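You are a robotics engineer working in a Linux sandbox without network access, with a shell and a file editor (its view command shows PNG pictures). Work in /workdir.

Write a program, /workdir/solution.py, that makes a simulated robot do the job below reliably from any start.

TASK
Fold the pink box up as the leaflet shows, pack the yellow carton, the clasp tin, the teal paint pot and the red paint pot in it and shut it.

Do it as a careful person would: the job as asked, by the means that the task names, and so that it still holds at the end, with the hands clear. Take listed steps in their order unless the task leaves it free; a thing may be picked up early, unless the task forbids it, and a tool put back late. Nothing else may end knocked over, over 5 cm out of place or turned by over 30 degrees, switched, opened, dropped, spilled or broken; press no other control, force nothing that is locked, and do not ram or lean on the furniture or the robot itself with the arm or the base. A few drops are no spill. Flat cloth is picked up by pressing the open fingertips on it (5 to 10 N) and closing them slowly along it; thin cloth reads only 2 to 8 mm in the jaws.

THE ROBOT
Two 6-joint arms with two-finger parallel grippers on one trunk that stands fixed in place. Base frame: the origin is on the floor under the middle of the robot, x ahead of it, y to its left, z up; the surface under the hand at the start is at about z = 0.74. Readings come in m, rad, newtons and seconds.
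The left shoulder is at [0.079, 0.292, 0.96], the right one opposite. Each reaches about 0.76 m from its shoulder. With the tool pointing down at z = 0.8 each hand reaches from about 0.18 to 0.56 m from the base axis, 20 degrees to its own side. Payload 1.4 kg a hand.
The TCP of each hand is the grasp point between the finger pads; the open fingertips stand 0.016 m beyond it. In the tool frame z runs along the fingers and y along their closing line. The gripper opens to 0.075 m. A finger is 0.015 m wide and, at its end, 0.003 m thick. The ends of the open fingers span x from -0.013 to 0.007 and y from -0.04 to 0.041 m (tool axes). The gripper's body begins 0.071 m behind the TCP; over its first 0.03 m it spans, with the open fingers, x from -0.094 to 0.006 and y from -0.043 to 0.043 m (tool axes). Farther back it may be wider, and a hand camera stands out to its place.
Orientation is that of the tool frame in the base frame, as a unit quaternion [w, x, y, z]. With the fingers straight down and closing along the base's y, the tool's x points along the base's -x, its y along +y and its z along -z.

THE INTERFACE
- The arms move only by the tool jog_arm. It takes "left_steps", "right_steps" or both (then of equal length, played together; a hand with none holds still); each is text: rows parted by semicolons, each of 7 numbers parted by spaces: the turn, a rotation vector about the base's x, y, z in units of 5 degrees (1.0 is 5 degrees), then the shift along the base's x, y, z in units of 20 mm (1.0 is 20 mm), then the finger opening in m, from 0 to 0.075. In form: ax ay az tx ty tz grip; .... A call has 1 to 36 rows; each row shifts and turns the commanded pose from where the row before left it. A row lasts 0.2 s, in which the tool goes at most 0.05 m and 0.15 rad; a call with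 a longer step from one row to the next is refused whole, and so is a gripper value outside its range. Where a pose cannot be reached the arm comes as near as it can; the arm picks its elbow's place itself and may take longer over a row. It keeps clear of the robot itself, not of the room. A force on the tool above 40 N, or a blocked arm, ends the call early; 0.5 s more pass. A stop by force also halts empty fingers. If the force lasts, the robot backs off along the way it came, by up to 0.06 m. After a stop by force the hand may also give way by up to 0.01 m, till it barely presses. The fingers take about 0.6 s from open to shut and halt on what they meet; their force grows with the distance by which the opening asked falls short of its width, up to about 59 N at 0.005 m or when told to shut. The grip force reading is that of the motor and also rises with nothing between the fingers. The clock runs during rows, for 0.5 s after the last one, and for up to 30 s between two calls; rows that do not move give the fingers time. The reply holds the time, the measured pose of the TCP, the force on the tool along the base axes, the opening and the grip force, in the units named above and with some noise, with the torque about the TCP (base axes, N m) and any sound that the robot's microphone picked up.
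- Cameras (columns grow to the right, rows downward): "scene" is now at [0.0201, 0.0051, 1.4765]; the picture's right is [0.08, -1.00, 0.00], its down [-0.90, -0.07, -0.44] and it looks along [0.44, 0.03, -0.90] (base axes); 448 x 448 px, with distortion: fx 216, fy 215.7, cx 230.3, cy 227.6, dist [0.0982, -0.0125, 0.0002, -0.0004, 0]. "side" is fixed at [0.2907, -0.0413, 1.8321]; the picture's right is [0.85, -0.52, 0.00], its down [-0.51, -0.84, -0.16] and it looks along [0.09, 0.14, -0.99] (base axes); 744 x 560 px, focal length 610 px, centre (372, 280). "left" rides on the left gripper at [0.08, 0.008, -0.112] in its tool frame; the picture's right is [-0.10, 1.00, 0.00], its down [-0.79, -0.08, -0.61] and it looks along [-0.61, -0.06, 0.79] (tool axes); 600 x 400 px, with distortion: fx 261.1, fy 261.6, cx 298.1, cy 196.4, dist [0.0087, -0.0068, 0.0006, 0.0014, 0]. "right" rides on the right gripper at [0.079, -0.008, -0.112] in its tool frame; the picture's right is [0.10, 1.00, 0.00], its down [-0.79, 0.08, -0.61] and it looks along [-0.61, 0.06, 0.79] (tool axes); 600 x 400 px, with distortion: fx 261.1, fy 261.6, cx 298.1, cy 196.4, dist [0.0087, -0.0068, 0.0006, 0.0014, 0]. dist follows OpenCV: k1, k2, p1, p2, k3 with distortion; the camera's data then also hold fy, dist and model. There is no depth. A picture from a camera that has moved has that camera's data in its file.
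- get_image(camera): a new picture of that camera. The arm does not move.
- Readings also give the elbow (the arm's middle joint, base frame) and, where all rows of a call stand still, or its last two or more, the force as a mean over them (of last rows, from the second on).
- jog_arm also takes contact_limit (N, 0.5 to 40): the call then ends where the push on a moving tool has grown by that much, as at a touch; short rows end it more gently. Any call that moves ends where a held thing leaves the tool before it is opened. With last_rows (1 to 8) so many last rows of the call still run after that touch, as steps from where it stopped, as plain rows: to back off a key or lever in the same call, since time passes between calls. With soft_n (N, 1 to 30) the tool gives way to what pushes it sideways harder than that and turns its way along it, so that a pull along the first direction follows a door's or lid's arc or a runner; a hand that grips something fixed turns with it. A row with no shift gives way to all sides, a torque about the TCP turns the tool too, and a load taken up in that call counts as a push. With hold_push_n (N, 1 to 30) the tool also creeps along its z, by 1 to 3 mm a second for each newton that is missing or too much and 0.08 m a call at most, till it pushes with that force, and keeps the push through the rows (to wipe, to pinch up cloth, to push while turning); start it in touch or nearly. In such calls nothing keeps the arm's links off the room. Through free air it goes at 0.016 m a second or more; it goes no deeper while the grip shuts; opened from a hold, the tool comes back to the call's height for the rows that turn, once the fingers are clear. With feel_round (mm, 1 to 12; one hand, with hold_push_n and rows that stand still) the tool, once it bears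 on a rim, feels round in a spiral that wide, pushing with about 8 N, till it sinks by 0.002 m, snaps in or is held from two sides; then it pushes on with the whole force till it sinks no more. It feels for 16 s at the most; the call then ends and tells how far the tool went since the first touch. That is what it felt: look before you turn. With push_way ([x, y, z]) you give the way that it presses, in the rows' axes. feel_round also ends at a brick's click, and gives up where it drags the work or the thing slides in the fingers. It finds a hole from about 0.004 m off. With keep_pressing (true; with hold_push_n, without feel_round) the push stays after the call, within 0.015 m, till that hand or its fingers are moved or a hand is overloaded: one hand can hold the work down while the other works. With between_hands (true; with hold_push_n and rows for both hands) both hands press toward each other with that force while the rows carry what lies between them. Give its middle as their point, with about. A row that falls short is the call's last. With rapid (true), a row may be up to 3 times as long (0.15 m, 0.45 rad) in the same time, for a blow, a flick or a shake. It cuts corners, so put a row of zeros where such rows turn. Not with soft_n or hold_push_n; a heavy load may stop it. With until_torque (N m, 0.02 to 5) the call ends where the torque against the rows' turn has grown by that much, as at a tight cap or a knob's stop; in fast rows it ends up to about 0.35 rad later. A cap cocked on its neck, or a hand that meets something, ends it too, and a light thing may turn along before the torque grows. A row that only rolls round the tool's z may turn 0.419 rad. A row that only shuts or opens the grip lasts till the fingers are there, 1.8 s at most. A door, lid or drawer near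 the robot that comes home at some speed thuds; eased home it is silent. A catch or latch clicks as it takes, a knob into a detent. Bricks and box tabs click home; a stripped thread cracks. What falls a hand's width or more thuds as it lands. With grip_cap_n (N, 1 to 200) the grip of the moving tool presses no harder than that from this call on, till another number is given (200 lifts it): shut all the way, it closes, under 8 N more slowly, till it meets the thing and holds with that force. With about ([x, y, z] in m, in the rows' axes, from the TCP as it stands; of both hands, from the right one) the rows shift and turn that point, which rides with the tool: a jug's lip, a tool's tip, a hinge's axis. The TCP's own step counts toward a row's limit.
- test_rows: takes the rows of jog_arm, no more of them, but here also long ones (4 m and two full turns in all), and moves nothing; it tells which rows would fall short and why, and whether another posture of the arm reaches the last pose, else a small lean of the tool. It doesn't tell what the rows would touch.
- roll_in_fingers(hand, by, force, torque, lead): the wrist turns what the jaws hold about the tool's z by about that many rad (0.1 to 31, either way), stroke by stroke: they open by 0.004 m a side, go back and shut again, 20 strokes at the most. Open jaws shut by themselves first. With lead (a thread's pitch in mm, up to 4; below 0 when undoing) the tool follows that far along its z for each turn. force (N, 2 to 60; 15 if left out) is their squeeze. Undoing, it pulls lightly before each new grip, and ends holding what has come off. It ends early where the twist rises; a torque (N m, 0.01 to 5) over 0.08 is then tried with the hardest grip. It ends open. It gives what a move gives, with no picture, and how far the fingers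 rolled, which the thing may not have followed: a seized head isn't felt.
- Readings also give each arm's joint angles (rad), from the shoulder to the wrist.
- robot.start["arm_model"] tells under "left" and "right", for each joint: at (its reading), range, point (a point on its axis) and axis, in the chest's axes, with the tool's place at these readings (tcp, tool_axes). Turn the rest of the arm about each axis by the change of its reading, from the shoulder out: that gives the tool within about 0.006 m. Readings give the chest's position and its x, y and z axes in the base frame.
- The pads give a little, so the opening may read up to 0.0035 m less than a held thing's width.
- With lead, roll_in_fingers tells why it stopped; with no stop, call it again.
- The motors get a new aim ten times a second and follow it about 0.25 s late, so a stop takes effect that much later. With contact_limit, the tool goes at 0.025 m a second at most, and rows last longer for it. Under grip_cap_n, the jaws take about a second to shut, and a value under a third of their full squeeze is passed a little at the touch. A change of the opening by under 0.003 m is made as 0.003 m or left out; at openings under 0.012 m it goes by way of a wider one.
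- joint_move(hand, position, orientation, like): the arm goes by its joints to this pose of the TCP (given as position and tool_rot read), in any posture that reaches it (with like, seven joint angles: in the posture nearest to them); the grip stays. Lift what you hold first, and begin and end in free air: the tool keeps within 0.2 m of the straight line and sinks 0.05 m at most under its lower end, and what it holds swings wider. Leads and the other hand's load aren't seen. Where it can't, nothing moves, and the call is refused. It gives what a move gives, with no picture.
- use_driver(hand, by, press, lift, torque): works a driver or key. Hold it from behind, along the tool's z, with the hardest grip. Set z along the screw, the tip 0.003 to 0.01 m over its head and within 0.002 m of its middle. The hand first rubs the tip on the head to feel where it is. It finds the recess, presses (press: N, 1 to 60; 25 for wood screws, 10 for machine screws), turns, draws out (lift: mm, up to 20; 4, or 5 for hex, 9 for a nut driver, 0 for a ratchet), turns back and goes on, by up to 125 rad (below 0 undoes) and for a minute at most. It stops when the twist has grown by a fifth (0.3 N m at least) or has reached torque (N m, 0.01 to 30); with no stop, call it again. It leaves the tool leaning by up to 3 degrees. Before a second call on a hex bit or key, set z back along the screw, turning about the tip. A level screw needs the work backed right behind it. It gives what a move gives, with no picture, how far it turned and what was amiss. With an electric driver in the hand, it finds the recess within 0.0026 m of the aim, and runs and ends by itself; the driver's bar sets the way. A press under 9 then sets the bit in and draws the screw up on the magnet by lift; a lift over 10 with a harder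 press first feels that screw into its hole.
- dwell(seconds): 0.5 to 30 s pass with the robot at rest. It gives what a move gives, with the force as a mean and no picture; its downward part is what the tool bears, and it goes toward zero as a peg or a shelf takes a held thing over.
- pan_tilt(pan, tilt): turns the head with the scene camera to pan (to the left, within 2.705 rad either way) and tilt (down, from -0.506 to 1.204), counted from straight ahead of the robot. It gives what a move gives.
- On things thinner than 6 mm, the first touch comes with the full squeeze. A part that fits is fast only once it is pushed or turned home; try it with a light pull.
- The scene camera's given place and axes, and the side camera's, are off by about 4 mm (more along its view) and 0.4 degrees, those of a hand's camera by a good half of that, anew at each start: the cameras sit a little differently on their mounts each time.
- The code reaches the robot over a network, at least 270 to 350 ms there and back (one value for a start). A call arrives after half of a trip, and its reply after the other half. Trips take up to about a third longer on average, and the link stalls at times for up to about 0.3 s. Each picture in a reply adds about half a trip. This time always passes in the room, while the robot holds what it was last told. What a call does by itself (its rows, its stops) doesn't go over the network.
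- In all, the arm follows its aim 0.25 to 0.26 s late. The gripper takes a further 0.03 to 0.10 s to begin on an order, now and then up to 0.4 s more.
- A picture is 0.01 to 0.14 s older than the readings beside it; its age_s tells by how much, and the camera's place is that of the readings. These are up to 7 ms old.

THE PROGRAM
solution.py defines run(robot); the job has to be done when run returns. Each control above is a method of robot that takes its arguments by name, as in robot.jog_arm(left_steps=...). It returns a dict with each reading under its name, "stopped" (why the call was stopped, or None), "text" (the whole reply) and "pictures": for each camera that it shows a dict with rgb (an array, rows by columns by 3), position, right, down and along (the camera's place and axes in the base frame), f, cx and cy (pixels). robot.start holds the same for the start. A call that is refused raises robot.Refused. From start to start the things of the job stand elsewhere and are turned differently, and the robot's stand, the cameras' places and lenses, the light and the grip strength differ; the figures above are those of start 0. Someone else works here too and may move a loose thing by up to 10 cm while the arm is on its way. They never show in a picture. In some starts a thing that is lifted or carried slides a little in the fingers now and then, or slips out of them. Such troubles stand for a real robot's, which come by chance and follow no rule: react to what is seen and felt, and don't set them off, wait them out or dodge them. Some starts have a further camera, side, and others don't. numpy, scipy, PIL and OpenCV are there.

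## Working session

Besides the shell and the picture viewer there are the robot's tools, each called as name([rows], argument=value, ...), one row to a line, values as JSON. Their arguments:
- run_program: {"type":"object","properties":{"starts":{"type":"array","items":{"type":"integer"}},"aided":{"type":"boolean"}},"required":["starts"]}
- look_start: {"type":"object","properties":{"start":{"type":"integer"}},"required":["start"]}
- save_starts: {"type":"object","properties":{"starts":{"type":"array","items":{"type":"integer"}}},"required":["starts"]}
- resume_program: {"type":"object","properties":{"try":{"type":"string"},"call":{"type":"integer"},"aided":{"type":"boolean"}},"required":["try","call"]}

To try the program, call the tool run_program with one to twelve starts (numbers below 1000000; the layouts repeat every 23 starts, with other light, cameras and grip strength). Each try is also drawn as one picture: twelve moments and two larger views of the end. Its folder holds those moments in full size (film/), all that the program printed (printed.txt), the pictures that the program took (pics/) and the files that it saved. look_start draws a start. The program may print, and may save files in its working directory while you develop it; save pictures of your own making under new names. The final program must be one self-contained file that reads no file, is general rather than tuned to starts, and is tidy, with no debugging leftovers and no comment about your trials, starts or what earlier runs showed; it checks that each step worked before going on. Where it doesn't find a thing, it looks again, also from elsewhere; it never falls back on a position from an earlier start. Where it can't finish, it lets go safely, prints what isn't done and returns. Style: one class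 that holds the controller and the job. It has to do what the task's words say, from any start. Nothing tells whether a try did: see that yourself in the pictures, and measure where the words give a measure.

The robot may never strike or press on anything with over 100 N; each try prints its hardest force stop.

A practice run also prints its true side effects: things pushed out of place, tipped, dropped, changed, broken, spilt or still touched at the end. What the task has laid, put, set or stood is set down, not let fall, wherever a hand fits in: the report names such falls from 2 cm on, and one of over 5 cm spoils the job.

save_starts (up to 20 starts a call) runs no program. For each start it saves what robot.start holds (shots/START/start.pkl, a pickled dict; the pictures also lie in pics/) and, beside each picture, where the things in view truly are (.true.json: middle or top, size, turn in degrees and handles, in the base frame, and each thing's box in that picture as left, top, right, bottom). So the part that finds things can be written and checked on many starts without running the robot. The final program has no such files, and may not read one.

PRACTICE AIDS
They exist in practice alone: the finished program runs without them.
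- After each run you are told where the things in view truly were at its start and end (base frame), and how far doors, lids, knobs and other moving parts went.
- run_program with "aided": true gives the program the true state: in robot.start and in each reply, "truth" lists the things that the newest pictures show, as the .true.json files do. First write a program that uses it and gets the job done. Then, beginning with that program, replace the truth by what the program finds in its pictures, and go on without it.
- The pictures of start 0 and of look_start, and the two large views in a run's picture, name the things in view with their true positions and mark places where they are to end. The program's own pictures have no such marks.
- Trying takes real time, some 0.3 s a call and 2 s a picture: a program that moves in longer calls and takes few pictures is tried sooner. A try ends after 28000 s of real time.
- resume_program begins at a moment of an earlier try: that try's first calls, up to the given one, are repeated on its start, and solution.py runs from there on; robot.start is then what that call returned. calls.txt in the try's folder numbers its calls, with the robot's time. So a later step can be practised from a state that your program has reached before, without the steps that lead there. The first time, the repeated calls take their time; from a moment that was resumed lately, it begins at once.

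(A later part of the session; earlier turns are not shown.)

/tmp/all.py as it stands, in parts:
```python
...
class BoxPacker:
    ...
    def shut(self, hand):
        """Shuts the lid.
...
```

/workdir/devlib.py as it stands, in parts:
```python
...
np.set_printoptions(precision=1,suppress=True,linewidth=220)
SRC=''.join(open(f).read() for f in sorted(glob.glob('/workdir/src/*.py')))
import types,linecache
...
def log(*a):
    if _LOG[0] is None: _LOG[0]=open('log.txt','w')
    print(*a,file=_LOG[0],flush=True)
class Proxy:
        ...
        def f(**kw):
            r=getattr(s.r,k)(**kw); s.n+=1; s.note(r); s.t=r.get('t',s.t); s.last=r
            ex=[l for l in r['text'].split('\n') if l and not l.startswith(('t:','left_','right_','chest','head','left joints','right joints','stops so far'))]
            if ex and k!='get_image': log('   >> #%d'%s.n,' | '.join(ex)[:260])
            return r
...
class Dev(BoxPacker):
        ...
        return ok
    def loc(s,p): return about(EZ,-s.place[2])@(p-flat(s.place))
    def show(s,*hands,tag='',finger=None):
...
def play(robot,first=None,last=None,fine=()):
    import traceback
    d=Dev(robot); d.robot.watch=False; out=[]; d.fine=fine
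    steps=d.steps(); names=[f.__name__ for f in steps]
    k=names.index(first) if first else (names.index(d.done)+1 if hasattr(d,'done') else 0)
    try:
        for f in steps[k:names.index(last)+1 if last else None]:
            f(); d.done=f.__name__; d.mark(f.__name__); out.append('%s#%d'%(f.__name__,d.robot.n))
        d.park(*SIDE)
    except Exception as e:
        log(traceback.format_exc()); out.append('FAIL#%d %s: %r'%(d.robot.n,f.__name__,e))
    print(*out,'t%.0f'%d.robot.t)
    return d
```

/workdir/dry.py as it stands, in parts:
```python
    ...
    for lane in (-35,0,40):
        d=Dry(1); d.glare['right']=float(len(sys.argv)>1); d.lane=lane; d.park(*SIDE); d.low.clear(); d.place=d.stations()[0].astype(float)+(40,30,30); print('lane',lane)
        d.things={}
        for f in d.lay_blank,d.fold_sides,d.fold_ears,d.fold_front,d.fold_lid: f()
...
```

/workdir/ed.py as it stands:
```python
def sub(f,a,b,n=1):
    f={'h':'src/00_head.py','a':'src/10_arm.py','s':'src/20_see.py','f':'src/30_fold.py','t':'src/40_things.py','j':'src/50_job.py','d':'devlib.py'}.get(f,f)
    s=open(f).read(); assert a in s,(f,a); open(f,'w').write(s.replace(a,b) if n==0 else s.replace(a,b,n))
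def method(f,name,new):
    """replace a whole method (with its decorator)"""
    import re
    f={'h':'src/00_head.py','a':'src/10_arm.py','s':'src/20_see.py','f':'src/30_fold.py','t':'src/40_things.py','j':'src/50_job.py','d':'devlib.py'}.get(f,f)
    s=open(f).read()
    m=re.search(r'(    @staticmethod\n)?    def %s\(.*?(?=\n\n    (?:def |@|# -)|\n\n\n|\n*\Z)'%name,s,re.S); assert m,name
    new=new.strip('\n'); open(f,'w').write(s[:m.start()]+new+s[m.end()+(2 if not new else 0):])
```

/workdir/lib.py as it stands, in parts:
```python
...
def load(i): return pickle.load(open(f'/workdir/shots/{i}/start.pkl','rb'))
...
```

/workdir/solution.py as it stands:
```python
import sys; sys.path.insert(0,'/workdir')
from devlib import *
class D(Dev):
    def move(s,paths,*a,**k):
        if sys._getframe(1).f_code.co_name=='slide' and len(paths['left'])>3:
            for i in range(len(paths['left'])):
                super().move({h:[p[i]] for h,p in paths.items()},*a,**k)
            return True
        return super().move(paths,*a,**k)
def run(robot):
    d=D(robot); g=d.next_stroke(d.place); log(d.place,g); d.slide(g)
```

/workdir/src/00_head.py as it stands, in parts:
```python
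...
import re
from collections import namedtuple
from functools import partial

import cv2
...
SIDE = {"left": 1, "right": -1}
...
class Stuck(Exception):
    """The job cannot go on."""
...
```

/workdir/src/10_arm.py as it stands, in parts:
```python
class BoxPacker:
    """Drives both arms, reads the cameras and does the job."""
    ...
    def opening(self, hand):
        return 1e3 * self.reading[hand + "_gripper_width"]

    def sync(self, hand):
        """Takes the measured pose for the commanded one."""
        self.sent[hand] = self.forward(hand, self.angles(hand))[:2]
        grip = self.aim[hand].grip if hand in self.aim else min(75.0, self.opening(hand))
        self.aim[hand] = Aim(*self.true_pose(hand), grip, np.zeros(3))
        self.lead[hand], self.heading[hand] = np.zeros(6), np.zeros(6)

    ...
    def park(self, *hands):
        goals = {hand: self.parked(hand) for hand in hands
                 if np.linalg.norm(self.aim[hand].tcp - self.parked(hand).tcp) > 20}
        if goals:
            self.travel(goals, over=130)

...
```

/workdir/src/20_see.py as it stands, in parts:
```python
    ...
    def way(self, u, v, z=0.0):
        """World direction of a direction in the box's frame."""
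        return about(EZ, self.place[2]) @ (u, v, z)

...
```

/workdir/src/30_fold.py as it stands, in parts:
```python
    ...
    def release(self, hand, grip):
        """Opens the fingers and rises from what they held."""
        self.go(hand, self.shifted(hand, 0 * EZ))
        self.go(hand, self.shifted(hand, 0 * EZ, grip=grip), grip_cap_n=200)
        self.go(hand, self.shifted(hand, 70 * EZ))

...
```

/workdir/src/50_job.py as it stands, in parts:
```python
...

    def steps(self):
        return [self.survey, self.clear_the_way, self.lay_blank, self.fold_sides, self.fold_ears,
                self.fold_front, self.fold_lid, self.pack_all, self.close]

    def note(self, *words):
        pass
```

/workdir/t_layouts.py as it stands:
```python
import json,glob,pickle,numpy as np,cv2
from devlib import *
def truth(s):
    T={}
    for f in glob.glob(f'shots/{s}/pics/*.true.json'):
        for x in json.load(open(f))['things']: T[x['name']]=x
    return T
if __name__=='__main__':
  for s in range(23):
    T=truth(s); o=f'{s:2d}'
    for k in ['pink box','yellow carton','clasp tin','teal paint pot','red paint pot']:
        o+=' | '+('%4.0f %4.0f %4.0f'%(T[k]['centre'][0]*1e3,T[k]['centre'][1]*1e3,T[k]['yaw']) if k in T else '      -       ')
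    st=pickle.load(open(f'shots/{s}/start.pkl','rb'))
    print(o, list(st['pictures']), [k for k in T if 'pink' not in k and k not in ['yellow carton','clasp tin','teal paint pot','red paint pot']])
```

```bash
cd /workdir; python - <<'EOF'
from ed import *
method('j','steps','''
    def steps(self):
        return {"finding the blank and the things": self.survey, "clearing the way": self.clear_the_way,
                "laying the blank straight": self.lay_blank, "raising the side walls": self.fold_sides,
                "turning the ears in": self.fold_ears, "making the front wall": self.fold_front,
                "folding the wings and the flap": self.fold_lid, "packing the things": self.pack_all,
                "shutting the lid": self.close}

    def withdraw(self):
        """Lets go of everything and takes the hands out of the way."""
        for hand in SIDE:
            with suppress(Stuck, self.robot.Refused):
                self.sync(hand)
                self.release(hand, min(75.0, self.opening(hand) + 20))
        for hand in SIDE:
            with suppress(Stuck, self.robot.Refused):
                self.park(hand)

    def attempt(self, step):
        """Does a step, and begins it afresh if it gets stuck; tells whether it was done."""
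        for _ in range(3):
            try:
                step()
                return True
            except (Stuck, self.robot.Refused) as trouble:
                print("Trouble:", trouble)
                self.withdraw()
        return False

    def work(self):
        left = list(itertools.dropwhile(lambda step: self.attempt(step[1]), self.steps().items()))
        self.withdraw()
        print("Not done: " + ", ".join(name for name, _ in left) if left else "The box is folded, packed and shut.")
''')
sub('h','from collections import namedtuple\n','from collections import namedtuple\nfrom contextlib import suppress\n')
sub('d','''    steps=d.steps(); names''','''    steps=list(d.steps().values()); names''')
sub('d','''            f(); d.done=f.__name__;''','''            n0=d.robot.n
            if not d.attempt(f): raise Stuck('gave up')
            d.done=f.__name__;''')
sub('d','''        d.park(*SIDE)
    except''','''        if not last: d.withdraw()
    except''')
sub('d','''    def loc(s,p)''','''    def withdraw(s):
        import traceback
        if sys.exc_info()[0]: log('   TROUBLE #%d'%s.robot.n,repr(sys.exc_info()[1]),[x.name for x in traceback.extract_tb(sys.exc_info()[2])])
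        super().withdraw()
    def loc(s,p)''')
EOF
cat > build.py <<'EOF'
"""builds the single-file solution"""
import glob,re,sys
s=''.join(open(f).read() for f in sorted(glob.glob('/workdir/src/*.py')))
s=re.sub(r'\n *self\.note\(.*\)(?=\n)','',s)
s=re.sub(r'\n *self\.scores = .*(?=\n)','',s)
s=re.sub(r'\n\n    def note\(self, \*words\):\n        pass','',s)
s=s.rstrip('\n')+'\n\n\ndef run(robot):\n    BoxPacker(robot).work()\n'
assert 'note' not in s and 'scores' not in s
compile(s,'solution.py','exec')
open(sys.argv[1] if len(sys.argv)>1 else '/workdir/solution.py','w').write(s)
print(len(s.splitlines()),'lines, longest',max(map(len,s.splitlines())))
EOF
python build.py /tmp/sol.py; cat runs/048_start25/log.txt | grep -n "left the tool\|note\|put" | head -60 | cut -c1-260
```

```text
1568 lines, longest 142
25:#45 t88 travel<take<put_aside l tip [-162.8  155.3   72.8] err [-0.4 -1.6  1.2] F [1 1 2] w56  | 422 -108 1 y-71 t0
26:#46 t89 settle<take<put_aside l tip [-163.2  157.    71.1] err [-0.6  0.2 -0.5] F [-5 -7  1] w56  | 422 -108 1 y-71 t0
27:   note seen red paint pot [523.   96.5   0. ] 0.81 1.12 T [ 516.   96. -149.]
28:#48 t91 travel<take<put_aside l tip [-164.8  155.7   57.1] err [-1.3 -1.   0.5] F [ 0 -1  2] w56  | 422 -108 1 y-71 t0
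29:#49 t92 settle<take<put_aside l tip [-164.1  156.7   56.6] err [-0.4 -0.   0. ] F [-4 -6  0] w56  | 422 -108 1 y-71 t0
30:   note seen red paint pot [523.   96.5   0. ] 0.81 0.0 T [ 516.   96. -149.]
31:#51 t94 take<put_aside<clear_the_way l tip [-162.5  157.8   11.9] err [1.2 1.2 0.3] F [1 2 1] w56  | 422 -108 1 y-71 t0
32:#52 t97 take<put_aside<clear_the_way l tip [-162.9  158.1    9.4] err [ 0.8  1.4 -2.1] F [0 0 0] w33  | 422 -108 1 y-71 t0
34:#53 t100 put<put_aside<clear_the_way l tip [-322.   108.7   53.2] err [ 1.3  0.3 -1.4] F [ 2  4 -2] w33  | 422 -108 1 y-71 t0
35:#54 t101 settle<put<put_aside l tip [-323.6  109.7   55. ] err [-0.4  1.2  0.5] F [ 3  3 -2] w33  | 422 -108 1 y-71 t0
36:#55 t102 settle<put<put_aside l tip [-322.6  108.8   55.3] err [0.6 0.3 0.7] F [ 0  1 -2] w33  | 422 -108 1 y-71 t0
38:#56 t104 put<put_aside<clear_the_way l tip [-323.2  108.8   12.9] err [0.1 0.3 1.3] F [-1 -2  2] w33  | 422 -108 1 y-71 t0
39:#57 t104 release<put<put_aside l tip [-323.2  108.7   12.9] err [0.  0.2 1.3] F [ 0 -1  2] w33  | 422 -108 1 y-71 t0
40:#58 t106 release<put<put_aside l tip [-323.2  109.2   12.4] err [0.1 0.7 0.8] F [-2 -2  1] w43  | 422 -108 1 y-71 t0
41:#59 t107 release<put<put_aside l tip [-324.   109.5   81.7] err [-0.8  1.   0.2] F [ 0 -1 -3] w43  | 422 -108 1 y-71 t0
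42:#60 t110 travel<take<put_aside l tip [-184.5   -8.9   71.5] err [ 0.9 -1.2 -0.1] F [-1  0  2] w56  | 422 -108 1 y-71 t0
43:#61 t110 settle<take<put_aside l tip [-186.6   -7.4   70.9] err [-1.2  0.3 -0.6] F [-1 -2  0] w56  | 422 -108 1 y-71 t0
44:   note seen teal paint pot [361.  64.   0.] 0.77 0.71 T [354.  64. 128.]
45:#63 t112 travel<take<put_aside l tip [-185.5   -7.6   56.3] err [-0.8 -0.3 -0.3] F [-2 -1  2] w56  | 422 -108 1 y-71 t0
46:   note seen teal paint pot [360.5  63.    0. ] 0.79 1.12 T [354.  64. 128.]
47:#65 t114 take<put_aside<clear_the_way l tip [-185.    -8.8   11.5] err [-1.1 -0.6 -0.1] F [-1 -1  3] w56  | 422 -108 1 y-71 t0
48:#66 t117 take<put_aside<clear_the_way l tip [-183.9   -8.6   10.5] err [-0.1 -0.5 -1.1] F [ 0  1 -1] w33  | 422 -108 1 y-71 t0
50:#67 t120 put<put_aside<clear_the_way l tip [-279.2  -21.8   53.6] err [-1.  -0.8 -0.9] F [ 4  2 -3] w33  | 422 -108 1 y-71 t0
51:#68 t121 settle<put<put_aside l tip [-278.8  -21.2   55. ] err [-0.6 -0.3  0.4] F [ 0  0 -1] w33  | 422 -108 1 y-71 t0
53:#69 t122 put<put_aside<clear_the_way l tip [-278.   -21.1   10.9] err [ 0.3 -0.2 -0.6] F [-2 -1  2] w33  | 422 -108 1 y-71 t0
54:#70 t123 release<put<put_aside l tip [-278.1  -21.1   10.9] err [ 0.2 -0.1 -0.6] F [-1  0  2] w33  | 422 -108 1 y-71 t0
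55:#71 t124 release<put<put_aside l tip [-278.3  -21.5   10.6] err [ 0.  -0.6 -0.9] F [ 1  2 -1] w43  | 422 -108 1 y-71 t0
56:#72 t126 release<put<put_aside l tip [-278.4  -20.4   82.4] err [-0.1  0.5  0.8] F [ 0  0 -3] w43  | 422 -108 1 y-71 t0
58:#74 t131 travel<take<put_aside r tip [ 165.2 -121.1   66.8] err [1.3 0.6 0.7] F [ 0 -2  1] w70  | 422 -108 1 y-71 t0
59:#75 t132 settle<take<put_aside r tip [ 163.2 -122.3   65.5] err [-0.7 -0.5 -0.6] F [2 2 0] w70  | 422 -108 1 y-71 t0
60:   note seen yellow carton [ 363.5 -304.5  -29. ] 0.8 1.8 T [ 358. -302.  151.]
61:#77 t134 travel<take<put_aside r tip [ 165.  -124.2   51. ] err [ 0.2 -1.  -0.1] F [-1 -1  2] w70  | 422 -108 1 y-71 t0
62:   note seen yellow carton [ 363.  -305.5  -29. ] 0.8 1.12 T [ 358. -302.  151.]
63:#79 t136 take<put_aside<clear_the_way r tip [ 165.2 -125.7    6.7] err [-0.5 -1.7  0.6] F [-1 -1  3] w70  | 422 -108 1 y-71 t0
64:#80 t138 take<put_aside<clear_the_way r tip [ 165.6 -124.6    6.3] err [-0.1 -0.6  0.3] F [0 1 0] w47  | 422 -108 1 y-71 t0
66:#81 t141 put<put_aside<clear_the_way r tip [ 247.5 -187.1   48.9] err [-0.5 -0.5 -0.2] F [-3 -2  0] w47  | 422 -108 1 y-71 t0
68:#82 t143 put<put_aside<clear_the_way r tip [ 248.3 -188.5    6.7] err [ 0.3 -1.8  0.6] F [-3  0 11] w47  | 422 -108 1 y-71 t0
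69:#83 t144 settle<put<put_aside r tip [ 247.2 -187.1    6.5] err [-0.8 -0.5  0.5] F [-3 -6 12] w47  | 422 -108 1 y-71 t0
70:#84 t145 release<put<put_aside r tip [ 247.2 -187.     6.5] err [-0.8 -0.4  0.5] F [-3 -4 10] w47  | 422 -108 1 y-71 t0
71:#85 t146 release<put<put_aside r tip [ 248.3 -185.8    5.9] err [ 0.2  0.8 -0.2] F [-1 -2  1] w57  | 422 -108 1 y-71 t0
72:#86 t147 release<put<put_aside r tip [ 248.7 -184.5   76.1] err [0.6 2.1 0.1] F [-2 -2 -2] w57  | 422 -108 1 y-71 t0
276:   >> #278 stopped in row 2 (right hand): the held thing left the tool; the commanded pose is now the measured one
```

```bash
cd /workdir; grep -n "left the tool\|slid\b\|thud" runs/04[5-9]*/log.txt runs/05*/log.txt | grep -v "slide<" | cut -c1-200 | head -40; echo; grep -n -B4 -A6 "left the tool" runs/049_start25/log.txt runs/050_start25/log.txt | cut -c22-230 | head -70
```

```text
runs/048_start23/log.txt:47:   >> #64 stopped in row 6 (right hand): the held thing left the tool; the commanded pose is now the measured one
runs/048_start25/log.txt:276:   >> #278 stopped in row 2 (right hand): the held thing left the tool; the commanded pose is now the measured one
runs/049_start25/log.txt:148:   >> #445 stopped in row 4 (right hand): the held thing left the tool; the commanded pose is now the measured one
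runs/049_start25/log.txt:166:   >> #464 stopped in row 5 (right hand): the held thing left the tool; the commanded pose is now the measured one
runs/053_start23/log.txt:209:   >> #229 stopped in row 1 (right hand): the held thing left the tool; the commanded pose is now the measured one
runs/053_start27/log.txt:285:   >> #306 stopped in row 1 (right hand): the held thing left the tool; the commanded pose is now the measured one
runs/053_start27/log.txt:467:   >> #488 stopped in row 1 (left hand): the held thing left the tool; the commanded pose is now the measured one
runs/053_start33/log.txt:215:   >> #235 stopped in row 2 (right hand): the held thing left the tool; the commanded pose is now the measured one
runs/053_start33/log.txt:221:   >> #240 stopped in row 1 (right hand): the held thing left the tool; the commanded pose is now the measured one
runs/053_start35/log.txt:207:   >> #227 stopped in row 2 (right hand): the held thing left the tool; the commanded pose is now the measured one
runs/053_start35/log.txt:213:   >> #232 stopped in row 1 (right hand): the held thing left the tool; the commanded pose is now the measured one
runs/053_start43/log.txt:220:   >> #242 stopped in row 1 (right hand): the held thing left the tool; the commanded pose is now the measured one
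runs/054_start43/log.txt:22:   >> #239 stopped in row 2 (right hand): the held thing left the tool; the commanded pose is now the measured one

txt-144-#441 t785 settle<take<pack r tip [ 18.6 376.7  50. ] err [ 0.1 -0.4 -1. ] F [ 3 -1  1] w70  | 393 26 1 y-180 t0
txt-145-   note seen yellow carton [ 382.5 -353.5    2. ] 0.79 1.41 T [ 377. -350. -178.]
txt-146-#443 t787 take<pack<pack_all r tip [ 17.6 376.5   5.8] err [ 0.1  0.5 -0.3] F [-1 -1  3] w70  | 393 26 1 y-180 t0
txt-147-#444 t790 take<pack<pack_all r tip [ 16.7 375.6   4.2] err [-0.8 -0.4 -1.9] F [ 0 -1  0] w47  | 393 26 1 y-180 t0
txt:148:   >> #445 stopped in row 4 (right hand): the held thing left the tool; the commanded pose is now the measured one
txt-149-#445 t791 put<pack<pack_all STOP r tip [ 17.  343.6  48. ] err [0. 0. 0.] F [-1  0 -3] w33  | 393 26 1 y-180 t0
txt-150-#446 t792 release<put<pack r tip [ 17.1 343.8  47.8] err [ 0.1  0.2 -0.2] F [0 1 0] w18  | 393 26 1 y-180 t0
txt-151-#447 t794 release<put<pack r tip [ 17.1 343.9  47.8] err [ 0.1  0.3 -0.2] F [-1  1  0] w75  | 393 26 1 y-180 t0
txt-152-#448 t795 release<put<pack r tip [ 17.3 343.8 117.3] err [ 0.3  0.2 -0.7] F [ 0 -1 -3] w75  | 393 26 1 y-180 t0
txt-153-#449 t797 travel<park<overview r tip [142.8 301.3 265.6] err [-1.8 -0.1  0.6] F [ 0  1 -2] w75  | 393 26 1 y-180 t0
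txt-154-#450 t800 travel<swing_aside<overview l tip [ 182.6 -402.9  264.5] err [ 1.8  0.3 -0.5] F [-2  0  2] w0 r tip [191.5 445.1 265.2] err [2.2 0.  0.3] F [0 1 0] w75  | 393 26 1 y-180 t0

txt-162-#460 t820 settle<take<pack r tip [ 17.9 378.4  50.7] err [-0.3 -1.4 -0.3] F [1 1 2] w70  | 393 26 1 y-180 t0
txt-163-   note seen yellow carton [ 382.5 -352.     4. ] 0.79 0.71 T [ 377. -350. -176.]
txt-164-#462 t822 take<pack<pack_all r tip [ 17.6 377.6   6.7] err [-1.1 -2.6  0.6] F [0 1 3] w70  | 393 26 1 y-180 t0
txt-165-#463 t825 take<pack<pack_all r tip [ 17.3 377.1   5.5] err [-1.4 -3.1 -0.6] F [1 0 1] w47  | 393 26 1 y-180 t0
txt:166:   >> #464 stopped in row 5 (right hand): the held thing left the tool; the commanded pose is now the measured one
txt-167-#464 t826 put<pack<pack_all STOP r tip [ 17.8 333.1  51.1] err [0. 0. 0.] F [ 0  0 -2] w34  | 393 26 1 y-180 t0
txt-168-#465 t828 release<put<pack r tip [ 17.9 333.3  51.1] err [ 0.1  0.2 -0. ] F [0 0 0] w19  | 393 26 1 y-180 t0
txt-169-#466 t829 release<put<pack r tip [ 17.9 333.1  51.1] err [ 0.1 -0.   0. ] F [0 0 0] w75  | 393 26 1 y-180 t0
txt-170-#467 t830 release<put<pack r tip [ 18.5 333.2 119.9] err [ 0.7  0.1 -1.3] F [-2  0 -2] w75  | 393 26 1 y-180 t0
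txt-171-#468 t832 travel<park<overview r tip [146.9 306.8 264.8] err [ 0.7 -0.7 -0.1] F [ 0  2 -3] w75  | 393 26 1 y-180 t0
txt-172-#469 t835 travel<swing_aside<overview l tip [ 185.8 -395.8  263.6] err [ 1.2  1.1 -1.3] F [ 2  2 -3] w0 r tip [192.8 452.2 265.8] err [2.4 0.8 0.9] F [ 2 -1 -3] w75  | 393 26 1 y-180 t0grep: runs/050_start25/log.txt: No such file or directory
```

```bash
cd /workdir; sed -n 40,62p runs/048_start23/log.txt | cut -c1-200; python - <<'EOF'
import json,glob
t=json.load(open(glob.glob('/workdir/shots/25/pics/*scene*.true.json')[0])) if glob.glob('/workdir/shots/25/pics/*scene*.true.json') else json.load(open(glob.glob('/workdir/shots/*/pics/*scene*.true.json')[0]))
t=t['things'] if isinstance(t,dict) else t
for x in t:
    if 'pink box ' not in x['name']: print({k:v for k,v in x.items() if k!='box'})
EOF
```

```text
#58 t117 travel<take<put_aside r tip [ 167.1 -228.1   66.4] err [-1.   0.6  0.3] F [ 0 -1  1] w70  | 428 17 1 y-59 t0
   note seen yellow carton [ 317.5 -244.   -25. ] 0.75 3.16 T [ 317. -244.  -25.]
#60 t119 travel<take<put_aside r tip [ 166.1 -230.6   51.7] err [0.4 0.3 0.6] F [ 0 -1  1] w70  | 428 17 1 y-59 t0
   note seen yellow carton [ 317. -244.  -25.] 0.75 0.5 T [ 317. -244.  -25.]
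#62 t121 take<put_aside<clear_the_way r tip [ 166.6 -231.4    7.4] err [ 1.1 -0.1  1.4] F [1 0 2] w70  | 428 17 1 y-59 t0
#63 t124 take<put_aside<clear_the_way r tip [ 166.4 -230.6    6. ] err [1.  0.7 0. ] F [-1  0  0] w47  | 428 17 1 y-59 t0
   !! #64 yellow carton moved [0.316, -0.245, 0.753] -> [0.314, -0.267, 0.753]
   >> #64 stopped in row 6 (right hand): the held thing left the tool; the commanded pose is now the measured one
#64 t126 put<put_aside<clear_the_way STOP r tip [ 203.5 -252.9   49.3] err [0. 0. 0.] F [0 1 0] w27  | 428 17 1 y-59 t0
#65 t128 release<put<put_aside r tip [ 203.2 -252.7   49.3] err [-0.3  0.2 -0. ] F [ 0 -1 -1] w12  | 428 17 1 y-59 t0
#66 t129 release<put<put_aside r tip [ 203.4 -252.9   49.3] err [-0.2  0.1 -0. ] F [0 0 0] w75  | 428 17 1 y-59 t0
#67 t130 release<put<put_aside r tip [ 202.2 -253.6  118.5] err [-1.3 -0.6 -0.9] F [ 1 -1 -4] w75  | 428 17 1 y-59 t0
#68 t132 travel<park<overview r tip [ 164.9 -301.5  264.1] err [-0.3  0.9 -0.8] F [ 1 -1 -2] w75  | 428 17 1 y-59 t0
#69 t135 travel<swing_aside<overview l tip [-461.8   20.   264.6] err [-0.1 -1.3 -0.3] F [0 0 0] w43 r tip [ 266.9 -412.7  263.9] err [ 0.1  0.5 -1. ] F [-1 -1 -1] w75  | 428 17 1 y-59 t0
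#72 t139 travel<park<overview l tip [-314.4  -14.3  265.6] err [1.1 1.3 0.6] F [-1 -1 -1] w43 r tip [ 163.4 -302.3  263.8] err [-1.8  0.2 -1.1] F [0 1 1] w75  | 428 17 1 y-59 t0
#73 t149 travel<take<put_aside r tip [222.1 -55.1  66.9] err [-0.4  0.4  0.8] F [ 0 -1  2] w72  | 428 17 1 y-59 t0
   note seen clasp tin [ 495.5 -202.     0. ] 0.7 1.12 T [ 495. -202.  -50.]
#75 t151 travel<take<put_aside r tip [220.7 -55.4  50.9] err [-0.7  0.1 -0.1] F [0 0 2] w72  | 428 17 1 y-59 t0
   note seen clasp tin [ 495.5 -202.     0. ] 0.7 0.0 T [ 495. -202.  -50.]
#77 t154 take<put_aside<clear_the_way r tip [220.5 -54.8   6.2] err [-0.9  0.6  0.1] F [1 1 2] w72  | 428 17 1 y-59 t0
#78 t156 take<put_aside<clear_the_way r tip [219.9 -55.2   5.4] err [-1.4  0.3 -0.7] F [ 0 -2  2] w48  | 428 17 1 y-59 t0
   !! #79 clasp tin moved [0.495, -0.202, 0.751] -> [0.545, -0.282, 0.794]
#79 t159 put<put_aside<clear_the_way r tip [316.6 -53.4  48.7] err [-1.4  0.7 -0.4] F [-3 -5  0] w48  | 428 17 1 y-59 t0
{'name': 'pink box', 'centre': [0.363, 0.109, 0.741], 'size': [0.173, 0.143, 0.003], 'yaw': -77.0, 'tilt': 0, 'foot_top_z': [0.74, 0.743]}
{'name': 'yellow carton', 'centre': [0.327, -0.183, 0.753], 'size': [0.085, 0.048, 0.026], 'yaw': -67.0, 'tilt': 0, 'foot_top_z': [0.74, 0.766]}
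{'name': 'clasp tin', 'centre': [0.424, -0.08, 0.751], 'size': [0.05, 0.05, 0.022], 'yaw': -44.0, 'tilt': 0, 'foot_top_z': [0.74, 0.762]}
{'name': 'teal paint pot', 'centre': [0.538, 0.335, 0.756], 'size': [0.034, 0.034, 0.032], 'yaw': -155.0, 'tilt': 0, 'foot_top_z': [0.74, 0.772]}
{'name': 'red paint pot', 'centre': [0.379, 0.368, 0.756], 'size': [0.034, 0.034, 0.032], 'yaw': 161.0, 'tilt': 0, 'foot_top_z': [0.74, 0.772]}
{'name': 'stepped side panel', 'centre': [0.5, 0.482, 0.854], 'size': [0.009, 0.104, 0.219], 'yaw': -90.0, 'tilt': 0, 'foot_top_z': [0.745, 0.964]}
```

```bash
cd /workdir; printf "import sys; sys.path.insert(0,'/workdir')\nfrom devlib import *\ndef run(robot):\n    play(robot)\n" > stub.py; cp stub.py solution.py; python dry.py 2>&1 | tail -3 | cut -c1-200
```

```text
lane 40
     ('glance<look', 'right') slack -0.08 [1.0, 0.97, 0.41, 1.62, 1.79, 0.98] trunk 207
545.2000000000005 ['seek', 'yell p32 [ 350 -220 -180]>[ 376   80 -180]', 'clas p24 [ 450 -220 -105]>[ 444   80 -180]', 'teal p24 [ 350  300 -180]>[ 432  129 -270]', 'red  p24 [ 450  300 -180]>[ 368  1
```

run_program(starts=[47,49,50,51,52,53,54,55,56,57,58,59], aided=true)

```text
start 47: the program ran to its end; ended at 1384 s after 717 calls; force stops 4, the hardest at 45 N; side effects: none; picture: runs/058_start47/film.png
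truly, at the start (base frame, m): pink box middle [0.461, 0.035, 0.741], turned -91.0 degrees; yellow carton middle [0.366, -0.161, 0.753], turned -152.0 degrees; pink box inside top [0.462, 0.035, 0.743], turned -91.0 degrees; clasp tin middle [0.68, -0.177, 0.751], turned 92.0 degrees; teal paint pot middle [0.405, 0.264, 0.756], turned -136.0 degrees; red paint pot middle [0.564, 0.198, 0.756], turned 179.0 degrees; pink box right front ear middle [0.361, -0.072, 0.741], turned to -0.0 degrees (shut 90.0, open 0.0); green clay dish middle [0.34, 0.476, 0.751], turned -90.0 degrees; pink clay dish middle [0.34, 0.564, 0.751], turned -90.0 degrees; pink box right side middle [0.458, -0.074, 0.741], turned to 0.0 degrees (shut 90.0, open 0.0); price tag middle [0.425, 0.52, 0.765], turned -90.0 degrees; pink box inner wall middle [0.315, 0.039, 0.741], turned to 0.0 degrees (shut 90.0, open 0.0); pink box wall top middle [0.341, 0.038, 0.741], turned to -0.0 degrees (shut 90.0, open 0.0); pink box front wall middle [0.367, 0.037, 0.741], turned to -0.0 degrees (shut 90.0, open 0.0); card holder middle [0.425, 0.52, 0.747], turned -90.0 degrees; green cat key ring middle [0.33, 0.687, 0.773], turned -90.0 degrees
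truly, at the end (base frame, m): pink box middle [0.404, 0.078, 0.741], turned 166.0 degrees; yellow carton middle [0.384, 0.084, 0.756], turned 172.0 degrees; pink box inside top [0.404, 0.076, 0.743], turned 166.0 degrees; clasp tin middle [0.452, 0.079, 0.754], turned 82.0 degrees; teal paint pot middle [0.435, 0.117, 0.759], turned 111.0 degrees; red paint pot middle [0.386, 0.125, 0.759], turned 86.0 degrees; pink box lid flap middle [0.392, 0.03, 0.919], turned to -9.3 degrees (shut 90.0, open 0.0); pink box right front ear middle [0.365, 0.158, 0.763], turned to 89.6 degrees (shut 90.0, open 0.0); pink box right lid wing middle [0.313, 0.039, 0.836], turned to 98.5 degrees (shut 90.0, open 0.0); pink box wall top middle [0.42, 0.145, 0.787], turned to 82.9 degrees (shut 90.0, open 0.0); pink box right side middle [0.321, 0.099, 0.764], turned to 91.7 degrees (shut 90.0, open 0.0); pink box front wall middle [0.421, 0.148, 0.764], turned to 89.4 degrees (shut 90.0, open 0.0); pink box inner wall middle [0.419, 0.141, 0.765], turned to 96.1 degrees (shut 90.0, open 0.0); green clay dish middle [0.34, 0.476, 0.751], turned -90.0 degrees; pink box lid middle [0.386, 0.004, 0.839], turned to 58.4 degrees (shut 90.0, open 0.0); pink box right back ear middle [0.329, 0.025, 0.763], turned to 88.2 degrees (shut 90.0, open 0.0)
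truly, parts that move: pink box right front ear turns from 90 (shut) to 0 (open) degrees: -0 at the start, -27.9 to 155.3 on the way, 89.6 at the end; pink box right side turns from 90 (shut) to 0 (open) degrees: 0 at the start, 0 to 146.7 on the way, 91.7 at the end; pink box inner wall turns from 90 (shut) to 0 (open) degrees: 0 at the start, 0 to 110.4 on the way, 96.1 at the end; pink box wall top turns from 90 (shut) to 0 (open) degrees: -0 at the start, -0 to 98.5 on the way, 82.9 at the end; pink box front wall turns from 90 (shut) to 0 (open) degrees: -0 at the start, -0 to 90.8 on the way, 89.4 at the end; pink box left front ear turns from 90 (shut) to 0 (open) degrees: -0 at the start, -14.6 to 151.8 on the way, 89.6 at the end; pink box left side turns from 90 (shut) to 0 (open) degrees: 0 at the start, -0.1 to 141.8 on the way, 91.7 at the end; pink box right back ear turns from 90 (shut) to 0 (open) degrees: 0 at the start, -27.9 to 152.7 on the way, 88.2 at the end
Trouble: the blank could not be laid straight
Trouble: the blank could not be laid straight
survey#44 clear_the_way#89 lay_blank#325 fold_sides#378 fold_ears#429 fold_front#471 fold_lid#537 pack_all#640 close#709 t1384

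start 49: the program ran to its end; ended at 804 s after 407 calls; force stops 0; side effects: none; picture: runs/058_start49/film.png
truly, at the start (base frame, m): pink box middle [0.363, 0.109, 0.741], turned -77.0 degrees; yellow carton middle [0.327, -0.183, 0.753], turned -67.0 degrees; pink box inside top [0.365, 0.11, 0.743], turned -77.0 degrees; clasp tin middle [0.424, -0.08, 0.751], turned -44.0 degrees; teal paint pot middle [0.538, 0.335, 0.756], turned -155.0 degrees; red paint pot middle [0.379, 0.368, 0.756], turned 161.0 degrees; pink box right front ear middle [0.293, -0.018, 0.741], turned to -0.0 degrees (shut 90.0, open 0.0); pink box left side middle [0.339, 0.216, 0.741], turned to 0.0 degrees (shut 90.0, open 0.0); pink box left front ear middle [0.245, 0.195, 0.741], turned to -0.0 degrees (shut 90.0, open 0.0); pink box left back ear middle [0.431, 0.236, 0.741], turned to 0.0 degrees (shut 90.0, open 0.0); pink box wall top middle [0.246, 0.083, 0.741], turned to -0.0 degrees (shut 90.0, open 0.0); pink box front wall middle [0.271, 0.089, 0.741], turned to -0.0 degrees (shut 90.0, open 0.0); pink box inner wall middle [0.221, 0.077, 0.741], turned to -0.0 degrees (shut 90.0, open 0.0); pink box right side middle [0.387, 0.003, 0.741], turned to 0.0 degrees (shut 90.0, open 0.0); pink box back wall middle [0.455, 0.13, 0.741], turned to -0.0 degrees (shut 90.0, open 0.0); pink box left lid wing middle [0.523, 0.247, 0.741], turned to 0.0 degrees (shut 90.0, open 0.0)
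truly, at the end (base frame, m): pink box middle [0.397, 0.104, 0.741], turned -180.0 degrees; yellow carton middle [0.375, 0.084, 0.756], turned 0.0 degrees; pink box inside top [0.397, 0.102, 0.743], turned -180.0 degrees; clasp tin middle [0.445, 0.084, 0.754], turned -73.0 degrees; teal paint pot middle [0.431, 0.135, 0.759], turned 115.0 degrees; red paint pot middle [0.365, 0.134, 0.759], turned 56.0 degrees; pink box wall top middle [0.397, 0.172, 0.787], turned to 79.8 degrees (shut 90.0, open 0.0); pink box front wall middle [0.397, 0.175, 0.764], turned to 89.5 degrees (shut 90.0, open 0.0); pink box right side middle [0.311, 0.103, 0.764], turned to 89.4 degrees (shut 90.0, open 0.0); pink box inner wall middle [0.397, 0.168, 0.766], turned to 99.1 degrees (shut 90.0, open 0.0); pink box right lid wing middle [0.318, 0.099, 0.768], turned to 98.4 degrees (shut 90.0, open 0.0); pink box lid flap middle [0.397, 0.164, 0.765], turned to 85.6 degrees (shut 90.0, open 0.0); pink box lid middle [0.397, 0.097, 0.785], turned to 94.1 degrees (shut 90.0, open 0.0); green clay dish middle [0.29, 0.476, 0.751], turned -90.0 degrees; pink box left front ear middle [0.455, 0.172, 0.764], turned to 89.6 degrees (shut 90.0, open 0.0); pink box right back ear middle [0.336, 0.035, 0.764], turned to 89.4 degrees (shut 90.0, open 0.0)
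truly, parts that move: pink box right front ear turns from 90 (shut) to 0 (open) degrees: -0 at the start, -23.2 to 150.7 on the way, 89.6 at the end; pink box left side turns from 90 (shut) to 0 (open) degrees: 0 at the start, 0 to 137.4 on the way, 89.4 at the end; pink box left front ear turns from 90 (shut) to 0 (open) degrees: -0 at the start, -4.2 to 147.6 on the way, 89.6 at the end; pink box left back ear turns from 90 (shut) to 0 (open) degrees: 0 at the start, -4.2 to 154.6 on the way, 89.4 at the end; pink box wall top turns from 90 (shut) to 0 (open) degrees: -0 at the start, -0 to 98.2 on the way, 79.8 at the end; pink box front wall turns from 90 (shut) to 0 (open) degrees: -0 at the start, -0 to 90.7 on the way, 89.5 at the end; pink box inner wall turns from 90 (shut) to 0 (open) degrees: -0 at the start, -0 to 110 on the way, 99.1 at the end; pink box right side turns from 90 (shut) to 0 (open) degrees: 0 at the start, -0.1 to 144.6 on the way, 89.4 at the end
survey#44 clear_the_way#69 lay_blank#78 fold_sides#127 fold_ears#179 fold_front#215 fold_lid#283 pack_all#370 close#399 t804

start 50: the program ran to its end; ended at 833 s after 434 calls; force stops 2, the hardest at 40 N; side effects: none; picture: runs/058_start50/film.png
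truly, at the start (base frame, m): pink box middle [0.548, 0.127, 0.741], turned 77.0 degrees; yellow carton middle [0.392, -0.309, 0.753], turned 87.0 degrees; pink box inside top [0.546, 0.127, 0.743], turned 77.0 degrees; clasp tin middle [0.321, -0.142, 0.751], turned -121.0 degrees; teal paint pot middle [0.286, 0.299, 0.756], turned 28.0 degrees; red paint pot middle [0.439, -0.088, 0.756], turned 172.0 degrees; pink box lid flap middle [0.287, 0.186, 0.741], turned to 0.0 degrees (shut 90.0, open 0.0); pink box lid middle [0.369, 0.167, 0.741], turned to 0.0 degrees (shut 90.0, open 0.0); pink box left lid wing middle [0.345, 0.071, 0.741], turned to 0.0 degrees (shut 90.0, open 0.0); pink box right lid wing middle [0.388, 0.264, 0.741], turned to 0.0 degrees (shut 90.0, open 0.0); pink box back wall middle [0.456, 0.148, 0.741], turned to -0.0 degrees (shut 90.0, open 0.0); pink box left back ear middle [0.433, 0.041, 0.741], turned to 0.0 degrees (shut 90.0, open 0.0); pink box right back ear middle [0.48, 0.254, 0.741], turned to 0.0 degrees (shut 90.0, open 0.0); pink box left side middle [0.524, 0.02, 0.741], turned to 0.0 degrees (shut 90.0, open 0.0); green clay dish middle [0.29, 0.426, 0.751], turned -90.0 degrees; stepped side panel middle [0.5, 0.432, 0.854], turned -90.0 degrees
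truly, at the end (base frame, m): pink box middle [0.395, -0.007, 0.741], turned -45.0 degrees; yellow carton middle [0.342, -0.388, 0.753], turned 0.0 degrees; pink box inside top [0.397, -0.006, 0.743], turned -45.0 degrees; clasp tin middle [0.332, -0.292, 0.751], turned -151.0 degrees; teal paint pot middle [0.286, 0.299, 0.756], turned 28.0 degrees; red paint pot middle [0.533, 0.319, 0.756], turned -142.0 degrees; green clay dish middle [0.29, 0.426, 0.751], turned -90.0 degrees; pink box inner wall middle [0.313, -0.09, 0.78], turned to 35.1 degrees (shut 90.0, open 0.0); pink box wall top middle [0.313, -0.09, 0.755], turned to 47.6 degrees (shut 90.0, open 0.0); price tag middle [0.375, 0.47, 0.765], turned -90.0 degrees; pink box right front ear middle [0.386, -0.104, 0.767], turned to 75.9 degrees (shut 90.0, open 0.0); stepped side panel middle [0.5, 0.432, 0.854], turned -90.0 degrees; card holder middle [0.375, 0.47, 0.747], turned -90.0 degrees; pink box front wall middle [0.329, -0.074, 0.747], turned to 13.1 degrees (shut 90.0, open 0.0); pink clay dish middle [0.29, 0.514, 0.751], turned -90.0 degrees; pink box left back ear middle [0.4, 0.089, 0.768], turned to 83.0 degrees (shut 90.0, open 0.0)
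truly, parts that move: pink box lid flap turns from 90 (shut) to 0 (open) degrees: 0 at the start, -0.1 to 0.5 on the way, 0.5 at the end; pink box lid turns from 90 (shut) to 0 (open) degrees: 0 at the start, -0.3 to 0.1 on the way, -0.3 at the end; pink box left lid wing turns from 90 (shut) to 0 (open) degrees: 0 at the start, -0.2 to 1.4 on the way, 1.1 at the end; pink box right lid wing turns from 90 (shut) to 0 (open) degrees: 0 at the start, 0 to 1.5 on the way, 1.3 at the end; pink box back wall turns from 90 (shut) to 0 (open) degrees: -0 at the start, -0.1 to 15 on the way, 0.4 at the end; pink box left back ear turns from 90 (shut) to 0 (open) degrees: 0 at the start, -16.4 to 157.4 on the way, 83 at the end; pink box right back ear turns from 90 (shut) to 0 (open) degrees: 0 at the start, -33.7 to 157 on the way, 83.5 at the end; pink box left side turns from 90 (shut) to 0 (open) degrees: 0 at the start, -0.1 to 142 on the way, 79.9 at the end
Trouble: the tabs of the inner wall did not snap in
Trouble: an arm was stopped on its way
Trouble: the tabs of the inner wall did not snap in
survey#44 clear_the_way#84 lay_blank#148 fold_sides#207 fold_ears#266 FAIL#434 fold_front: Stuck('gave up') t833

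start 51: the program ran to its end; ended at 743 s after 362 calls; force stops 0; side effects: none; picture: runs/058_start51/film.png
truly, at the start (base frame, m): pink box middle [0.464, 0.082, 0.741], turned -109.0 degrees; yellow carton middle [0.5, -0.147, 0.753], turned -98.0 degrees; pink box inside top [0.466, 0.081, 0.743], turned -109.0 degrees; clasp tin middle [0.609, -0.164, 0.751], turned -147.0 degrees; teal paint pot middle [0.469, 0.329, 0.756], turned 139.0 degrees; red paint pot middle [0.483, 0.265, 0.756], turned 140.0 degrees; pink box left front ear middle [0.407, 0.216, 0.741], turned to -0.0 degrees (shut 90.0, open 0.0); folded t-shirt middle [0.45, -0.513, 0.771], turned -89.0 degrees; pink box left side middle [0.499, 0.185, 0.741], turned to 0.0 degrees (shut 90.0, open 0.0); folded t-shirt middle [0.441, -0.51, 0.75], turned -91.0 degrees; pink box inner wall middle [0.326, 0.128, 0.741], turned to 0.0 degrees (shut 90.0, open 0.0); pink box wall top middle [0.35, 0.12, 0.741], turned to -0.0 degrees (shut 90.0, open 0.0); pink box front wall middle [0.375, 0.112, 0.741], turned to -0.0 degrees (shut 90.0, open 0.0); green clay dish middle [0.34, 0.476, 0.751], turned -90.0 degrees; stepped side panel middle [0.55, 0.482, 0.854], turned -90.0 degrees; price tag middle [0.425, 0.52, 0.765], turned -90.0 degrees
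truly, at the end (base frame, m): pink box middle [0.407, 0.042, 0.742], turned -89.0 degrees; yellow carton middle [0.567, -0.268, 0.753], turned -179.0 degrees; pink box inside top [0.409, 0.042, 0.743], turned -89.0 degrees; clasp tin middle [0.507, -0.352, 0.751], turned -162.0 degrees; teal paint pot middle [0.469, 0.329, 0.756], turned 139.0 degrees; red paint pot middle [0.543, 0.34, 0.756], turned -175.0 degrees; pink box left front ear middle [0.309, 0.15, 0.742], turned to 0.2 degrees (shut 90.0, open 0.0); pink box left side middle [0.406, 0.151, 0.742], turned to -0.0 degrees (shut 90.0, open 0.0); green clay dish middle [0.34, 0.476, 0.751], turned -90.0 degrees; pink box right front ear middle [0.311, -0.068, 0.742], turned to 0.1 degrees (shut 90.0, open 0.0); pink box inner wall middle [0.261, 0.04, 0.742], turned to -0.0 degrees (shut 90.0, open 0.0); pink box wall top middle [0.287, 0.041, 0.742], turned to -0.0 degrees (shut 90.0, open 0.0); pink box front wall middle [0.313, 0.041, 0.742], turned to 0.1 degrees (shut 90.0, open 0.0); pink box right side middle [0.408, -0.067, 0.742], turned to 0.0 degrees (shut 90.0, open 0.0); folded t-shirt middle [0.45, -0.513, 0.771], turned -89.0 degrees; pink box left back ear middle [0.499, 0.152, 0.742], turned to 0.6 degrees (shut 90.0, open 0.0)
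truly, parts that move: pink box left front ear turns from 90 (shut) to 0 (open) degrees: -0 at the start, -0 to 0.3 on the way, 0.2 at the end; pink box left side turns from 90 (shut) to 0 (open) degrees: 0 at the start, -0.1 to 0 on the way, -0 at the end; pink box inner wall turns from 90 (shut) to 0 (open) degrees: 0 at the start, 0 to 0 on the way, -0 at the end; pink box wall top turns from 90 (shut) to 0 (open) degrees: -0 at the start, -0 to -0 on the way, -0 at the end; pink box front wall turns from 90 (shut) to 0 (open) degrees: -0 at the start, -0 to 0.2 on the way, 0.1 at the end; pink box right front ear turns from 90 (shut) to 0 (open) degrees: -0 at the start, -0 to 0.1 on the way, 0.1 at the end; pink box right side turns from 90 (shut) to 0 (open) degrees: 0 at the start, -0.1 to 0.1 on the way, 0 at the end; pink box back wall turns from 90 (shut) to 0 (open) degrees: -0 at the start, -0.1 to -0 on the way, -0 at the end
Trouble: the blank could not be laid straight
Trouble: the blank could not be laid straight
Trouble: the blank could not be laid straight
survey#44 clear_the_way#86 FAIL#362 lay_blank: Stuck('gave up') t743

start 52: the program ran to its end; ended at 922 s after 479 calls; force stops 2, the hardest at 40 N; side effects: none; picture: runs/058_start52/film.png
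truly, at the start (base frame, m): pink box middle [0.42, -0.022, 0.741], turned -106.0 degrees; yellow carton middle [0.284, -0.298, 0.753], turned -34.0 degrees; pink box inside top [0.422, -0.023, 0.743], turned -106.0 degrees; clasp tin middle [0.523, -0.281, 0.751], turned -56.0 degrees; teal paint pot middle [0.553, 0.125, 0.756], turned 108.0 degrees; red paint pot middle [0.29, 0.164, 0.756], turned -164.0 degrees; pink box left front ear middle [0.358, 0.11, 0.741], turned to -0.0 degrees (shut 90.0, open 0.0); pink box right side middle [0.39, -0.127, 0.741], turned to 0.0 degrees (shut 90.0, open 0.0); pink box inner wall middle [0.281, 0.018, 0.741], turned to 0.0 degrees (shut 90.0, open 0.0); pink box wall top middle [0.305, 0.011, 0.741], turned to -0.0 degrees (shut 90.0, open 0.0); pink box right front ear middle [0.297, -0.1, 0.741], turned to -0.0 degrees (shut 90.0, open 0.0); pink box front wall middle [0.33, 0.004, 0.741], turned to -0.0 degrees (shut 90.0, open 0.0); pink box left side middle [0.451, 0.083, 0.741], turned to 0.0 degrees (shut 90.0, open 0.0); pink box right back ear middle [0.48, -0.153, 0.741], turned to 0.0 degrees (shut 90.0, open 0.0); green clay dish middle [0.29, 0.326, 0.751], turned -90.0 degrees; pink box back wall middle [0.511, -0.048, 0.741], turned to -0.0 degrees (shut 90.0, open 0.0)
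truly, at the end (base frame, m): pink box middle [0.394, 0.03, 0.741], turned 179.0 degrees; yellow carton middle [0.37, 0.009, 0.756], turned -1.0 degrees; pink box inside top [0.394, 0.028, 0.743], turned 179.0 degrees; clasp tin middle [0.44, 0.008, 0.754], turned -58.0 degrees; teal paint pot middle [0.427, 0.059, 0.759], turned 32.0 degrees; red paint pot middle [0.363, 0.063, 0.759], turned 151.0 degrees; green clay dish middle [0.29, 0.326, 0.751], turned -90.0 degrees; price tag middle [0.375, 0.37, 0.765], turned -90.0 degrees; pink clay dish middle [0.29, 0.414, 0.751], turned -90.0 degrees; card holder middle [0.375, 0.37, 0.747], turned -90.0 degrees; stepped side panel middle [0.5, 0.332, 0.854], turned -90.0 degrees; pink box right front ear middle [0.337, 0.099, 0.764], turned to 89.6 degrees (shut 90.0, open 0.0); pink box wall top middle [0.395, 0.098, 0.787], turned to 84.4 degrees (shut 90.0, open 0.0); stepped side panel middle [0.5, 0.408, 0.854], turned -90.0 degrees; pink box front wall middle [0.395, 0.102, 0.764], turned to 89.4 degrees (shut 90.0, open 0.0); pink box inner wall middle [0.395, 0.094, 0.765], turned to 94.6 degrees (shut 90.0, open 0.0)
truly, parts that move: pink box left front ear turns from 90 (shut) to 0 (open) degrees: -0 at the start, -22.4 to 151.6 on the way, 89.6 at the end; pink box right side turns from 90 (shut) to 0 (open) degrees: 0 at the start, 0 to 146.4 on the way, 89.6 at the end; pink box inner wall turns from 90 (shut) to 0 (open) degrees: 0 at the start, 0 to 111 on the way, 94.6 at the end; pink box wall top turns from 90 (shut) to 0 (open) degrees: -0 at the start, -0 to 98.1 on the way, 84.4 at the end; pink box right front ear turns from 90 (shut) to 0 (open) degrees: -0 at the start, -27.8 to 148.3 on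 the way, 89.6 at the end; pink box front wall turns from 90 (shut) to 0 (open) degrees: -0 at the start, -0 to 90.7 on the way, 89.4 at the end; pink box left side turns from 90 (shut) to 0 (open) degrees: 0 at the start, -0.1 to 144.5 on the way, 89.6 at the end; pink box right back ear turns from 90 (shut) to 0 (open) degrees: 0 at the start, -27.8 to 156.5 on the way, 89.6 at the end
survey#44 clear_the_way#73 lay_blank#92 fold_sides#146 fold_ears#199 fold_front#249 fold_lid#356 pack_all#441 close#471 t922

start 53: the program ran to its end; ended at 919 s after 483 calls; force stops 0; side effects: none; picture: runs/058_start53/film.png
truly, at the start (base frame, m): pink box middle [0.454, 0.056, 0.741], turned -90.0 degrees; yellow carton middle [0.575, -0.137, 0.753], turned 44.0 degrees; pink box inside top [0.456, 0.056, 0.743], turned -90.0 degrees; clasp tin middle [0.394, -0.148, 0.751], turned 115.0 degrees; teal paint pot middle [0.393, 0.245, 0.756], turned 75.0 degrees; red paint pot middle [0.547, 0.218, 0.756], turned -141.0 degrees; folded t-shirt middle [0.5, -0.513, 0.771], turned -89.0 degrees; folded t-shirt middle [0.491, -0.51, 0.75], turned -91.0 degrees; pink box left front ear middle [0.358, 0.166, 0.741], turned to -0.0 degrees (shut 90.0, open 0.0); pink box inner wall middle [0.308, 0.057, 0.741], turned to -0.0 degrees (shut 90.0, open 0.0); pink box wall top middle [0.334, 0.057, 0.741], turned to -0.0 degrees (shut 90.0, open 0.0); pink box front wall middle [0.36, 0.057, 0.741], turned to -0.0 degrees (shut 90.0, open 0.0); pink box left side middle [0.455, 0.165, 0.741], turned to 0.0 degrees (shut 90.0, open 0.0); pink box right front ear middle [0.356, -0.052, 0.741], turned to -0.0 degrees (shut 90.0, open 0.0); pink box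 left back ear middle [0.548, 0.164, 0.741], turned to 0.0 degrees (shut 90.0, open 0.0); pink box right side middle [0.453, -0.053, 0.741], turned to 0.0 degrees (shut 90.0, open 0.0)
truly, at the end (base frame, m): pink box middle [0.412, 0.107, 0.741], turned -180.0 degrees; yellow carton middle [0.387, 0.088, 0.756], turned 1.0 degrees; pink box inside top [0.412, 0.106, 0.743], turned -180.0 degrees; clasp tin middle [0.459, 0.09, 0.754], turned 85.0 degrees; teal paint pot middle [0.446, 0.14, 0.759], turned 0.0 degrees; red paint pot middle [0.381, 0.138, 0.759], turned 144.0 degrees; pink box right front ear middle [0.353, 0.175, 0.764], turned to 89.6 degrees (shut 90.0, open 0.0); pink box wall top middle [0.411, 0.176, 0.787], turned to 82.4 degrees (shut 90.0, open 0.0); pink box front wall middle [0.411, 0.179, 0.764], turned to 89.4 degrees (shut 90.0, open 0.0); pink box right side middle [0.325, 0.107, 0.764], turned to 89.4 degrees (shut 90.0, open 0.0); pink box inner wall middle [0.411, 0.172, 0.765], turned to 96.7 degrees (shut 90.0, open 0.0); pink box right lid wing middle [0.332, 0.102, 0.768], turned to 98.4 degrees (shut 90.0, open 0.0); pink box lid flap middle [0.411, 0.167, 0.765], turned to 85.5 degrees (shut 90.0, open 0.0); pink box lid middle [0.412, 0.1, 0.785], turned to 94.1 degrees (shut 90.0, open 0.0); pink box left front ear middle [0.47, 0.176, 0.764], turned to 89.6 degrees (shut 90.0, open 0.0); green clay dish middle [0.39, 0.476, 0.751], turned -90.0 degrees
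truly, parts that move: pink box left front ear turns from 90 (shut) to 0 (open) degrees: -0 at the start, -13.6 to 152.3 on the way, 89.6 at the end; pink box inner wall turns from 90 (shut) to 0 (open) degrees: -0 at the start, -0 to 109.5 on the way, 96.7 at the end; pink box wall top turns from 90 (shut) to 0 (open) degrees: -0 at the start, -0 to 98.4 on the way, 82.4 at the end; pink box front wall turns from 90 (shut) to 0 (open) degrees: -0 at the start, -0 to 90.7 on the way, 89.4 at the end; pink box left side turns from 90 (shut) to 0 (open) degrees: 0 at the start, 0 to 141.1 on the way, 89.4 at the end; pink box right front ear turns from 90 (shut) to 0 (open) degrees: -0 at the start, -29.2 to 152.8 on the way, 89.6 at the end; pink box left back ear turns from 90 (shut) to 0 (open) degrees: 0 at the start, -13.5 to 153.2 on the way, 89.6 at the end; pink box right side turns from 90 (shut) to 0 (open) degrees: 0 at the start, -0.1 to 147.2 on the way, 89.4 at the end
survey#44 clear_the_way#105 lay_blank#143 fold_sides#196 fold_ears#250 fold_front#290 fold_lid#363 pack_all#442 close#475 t919

start 54: the program ran to its end; ended at 806 s after 411 calls; force stops 0; side effects: none; picture: runs/058_start54/film.png
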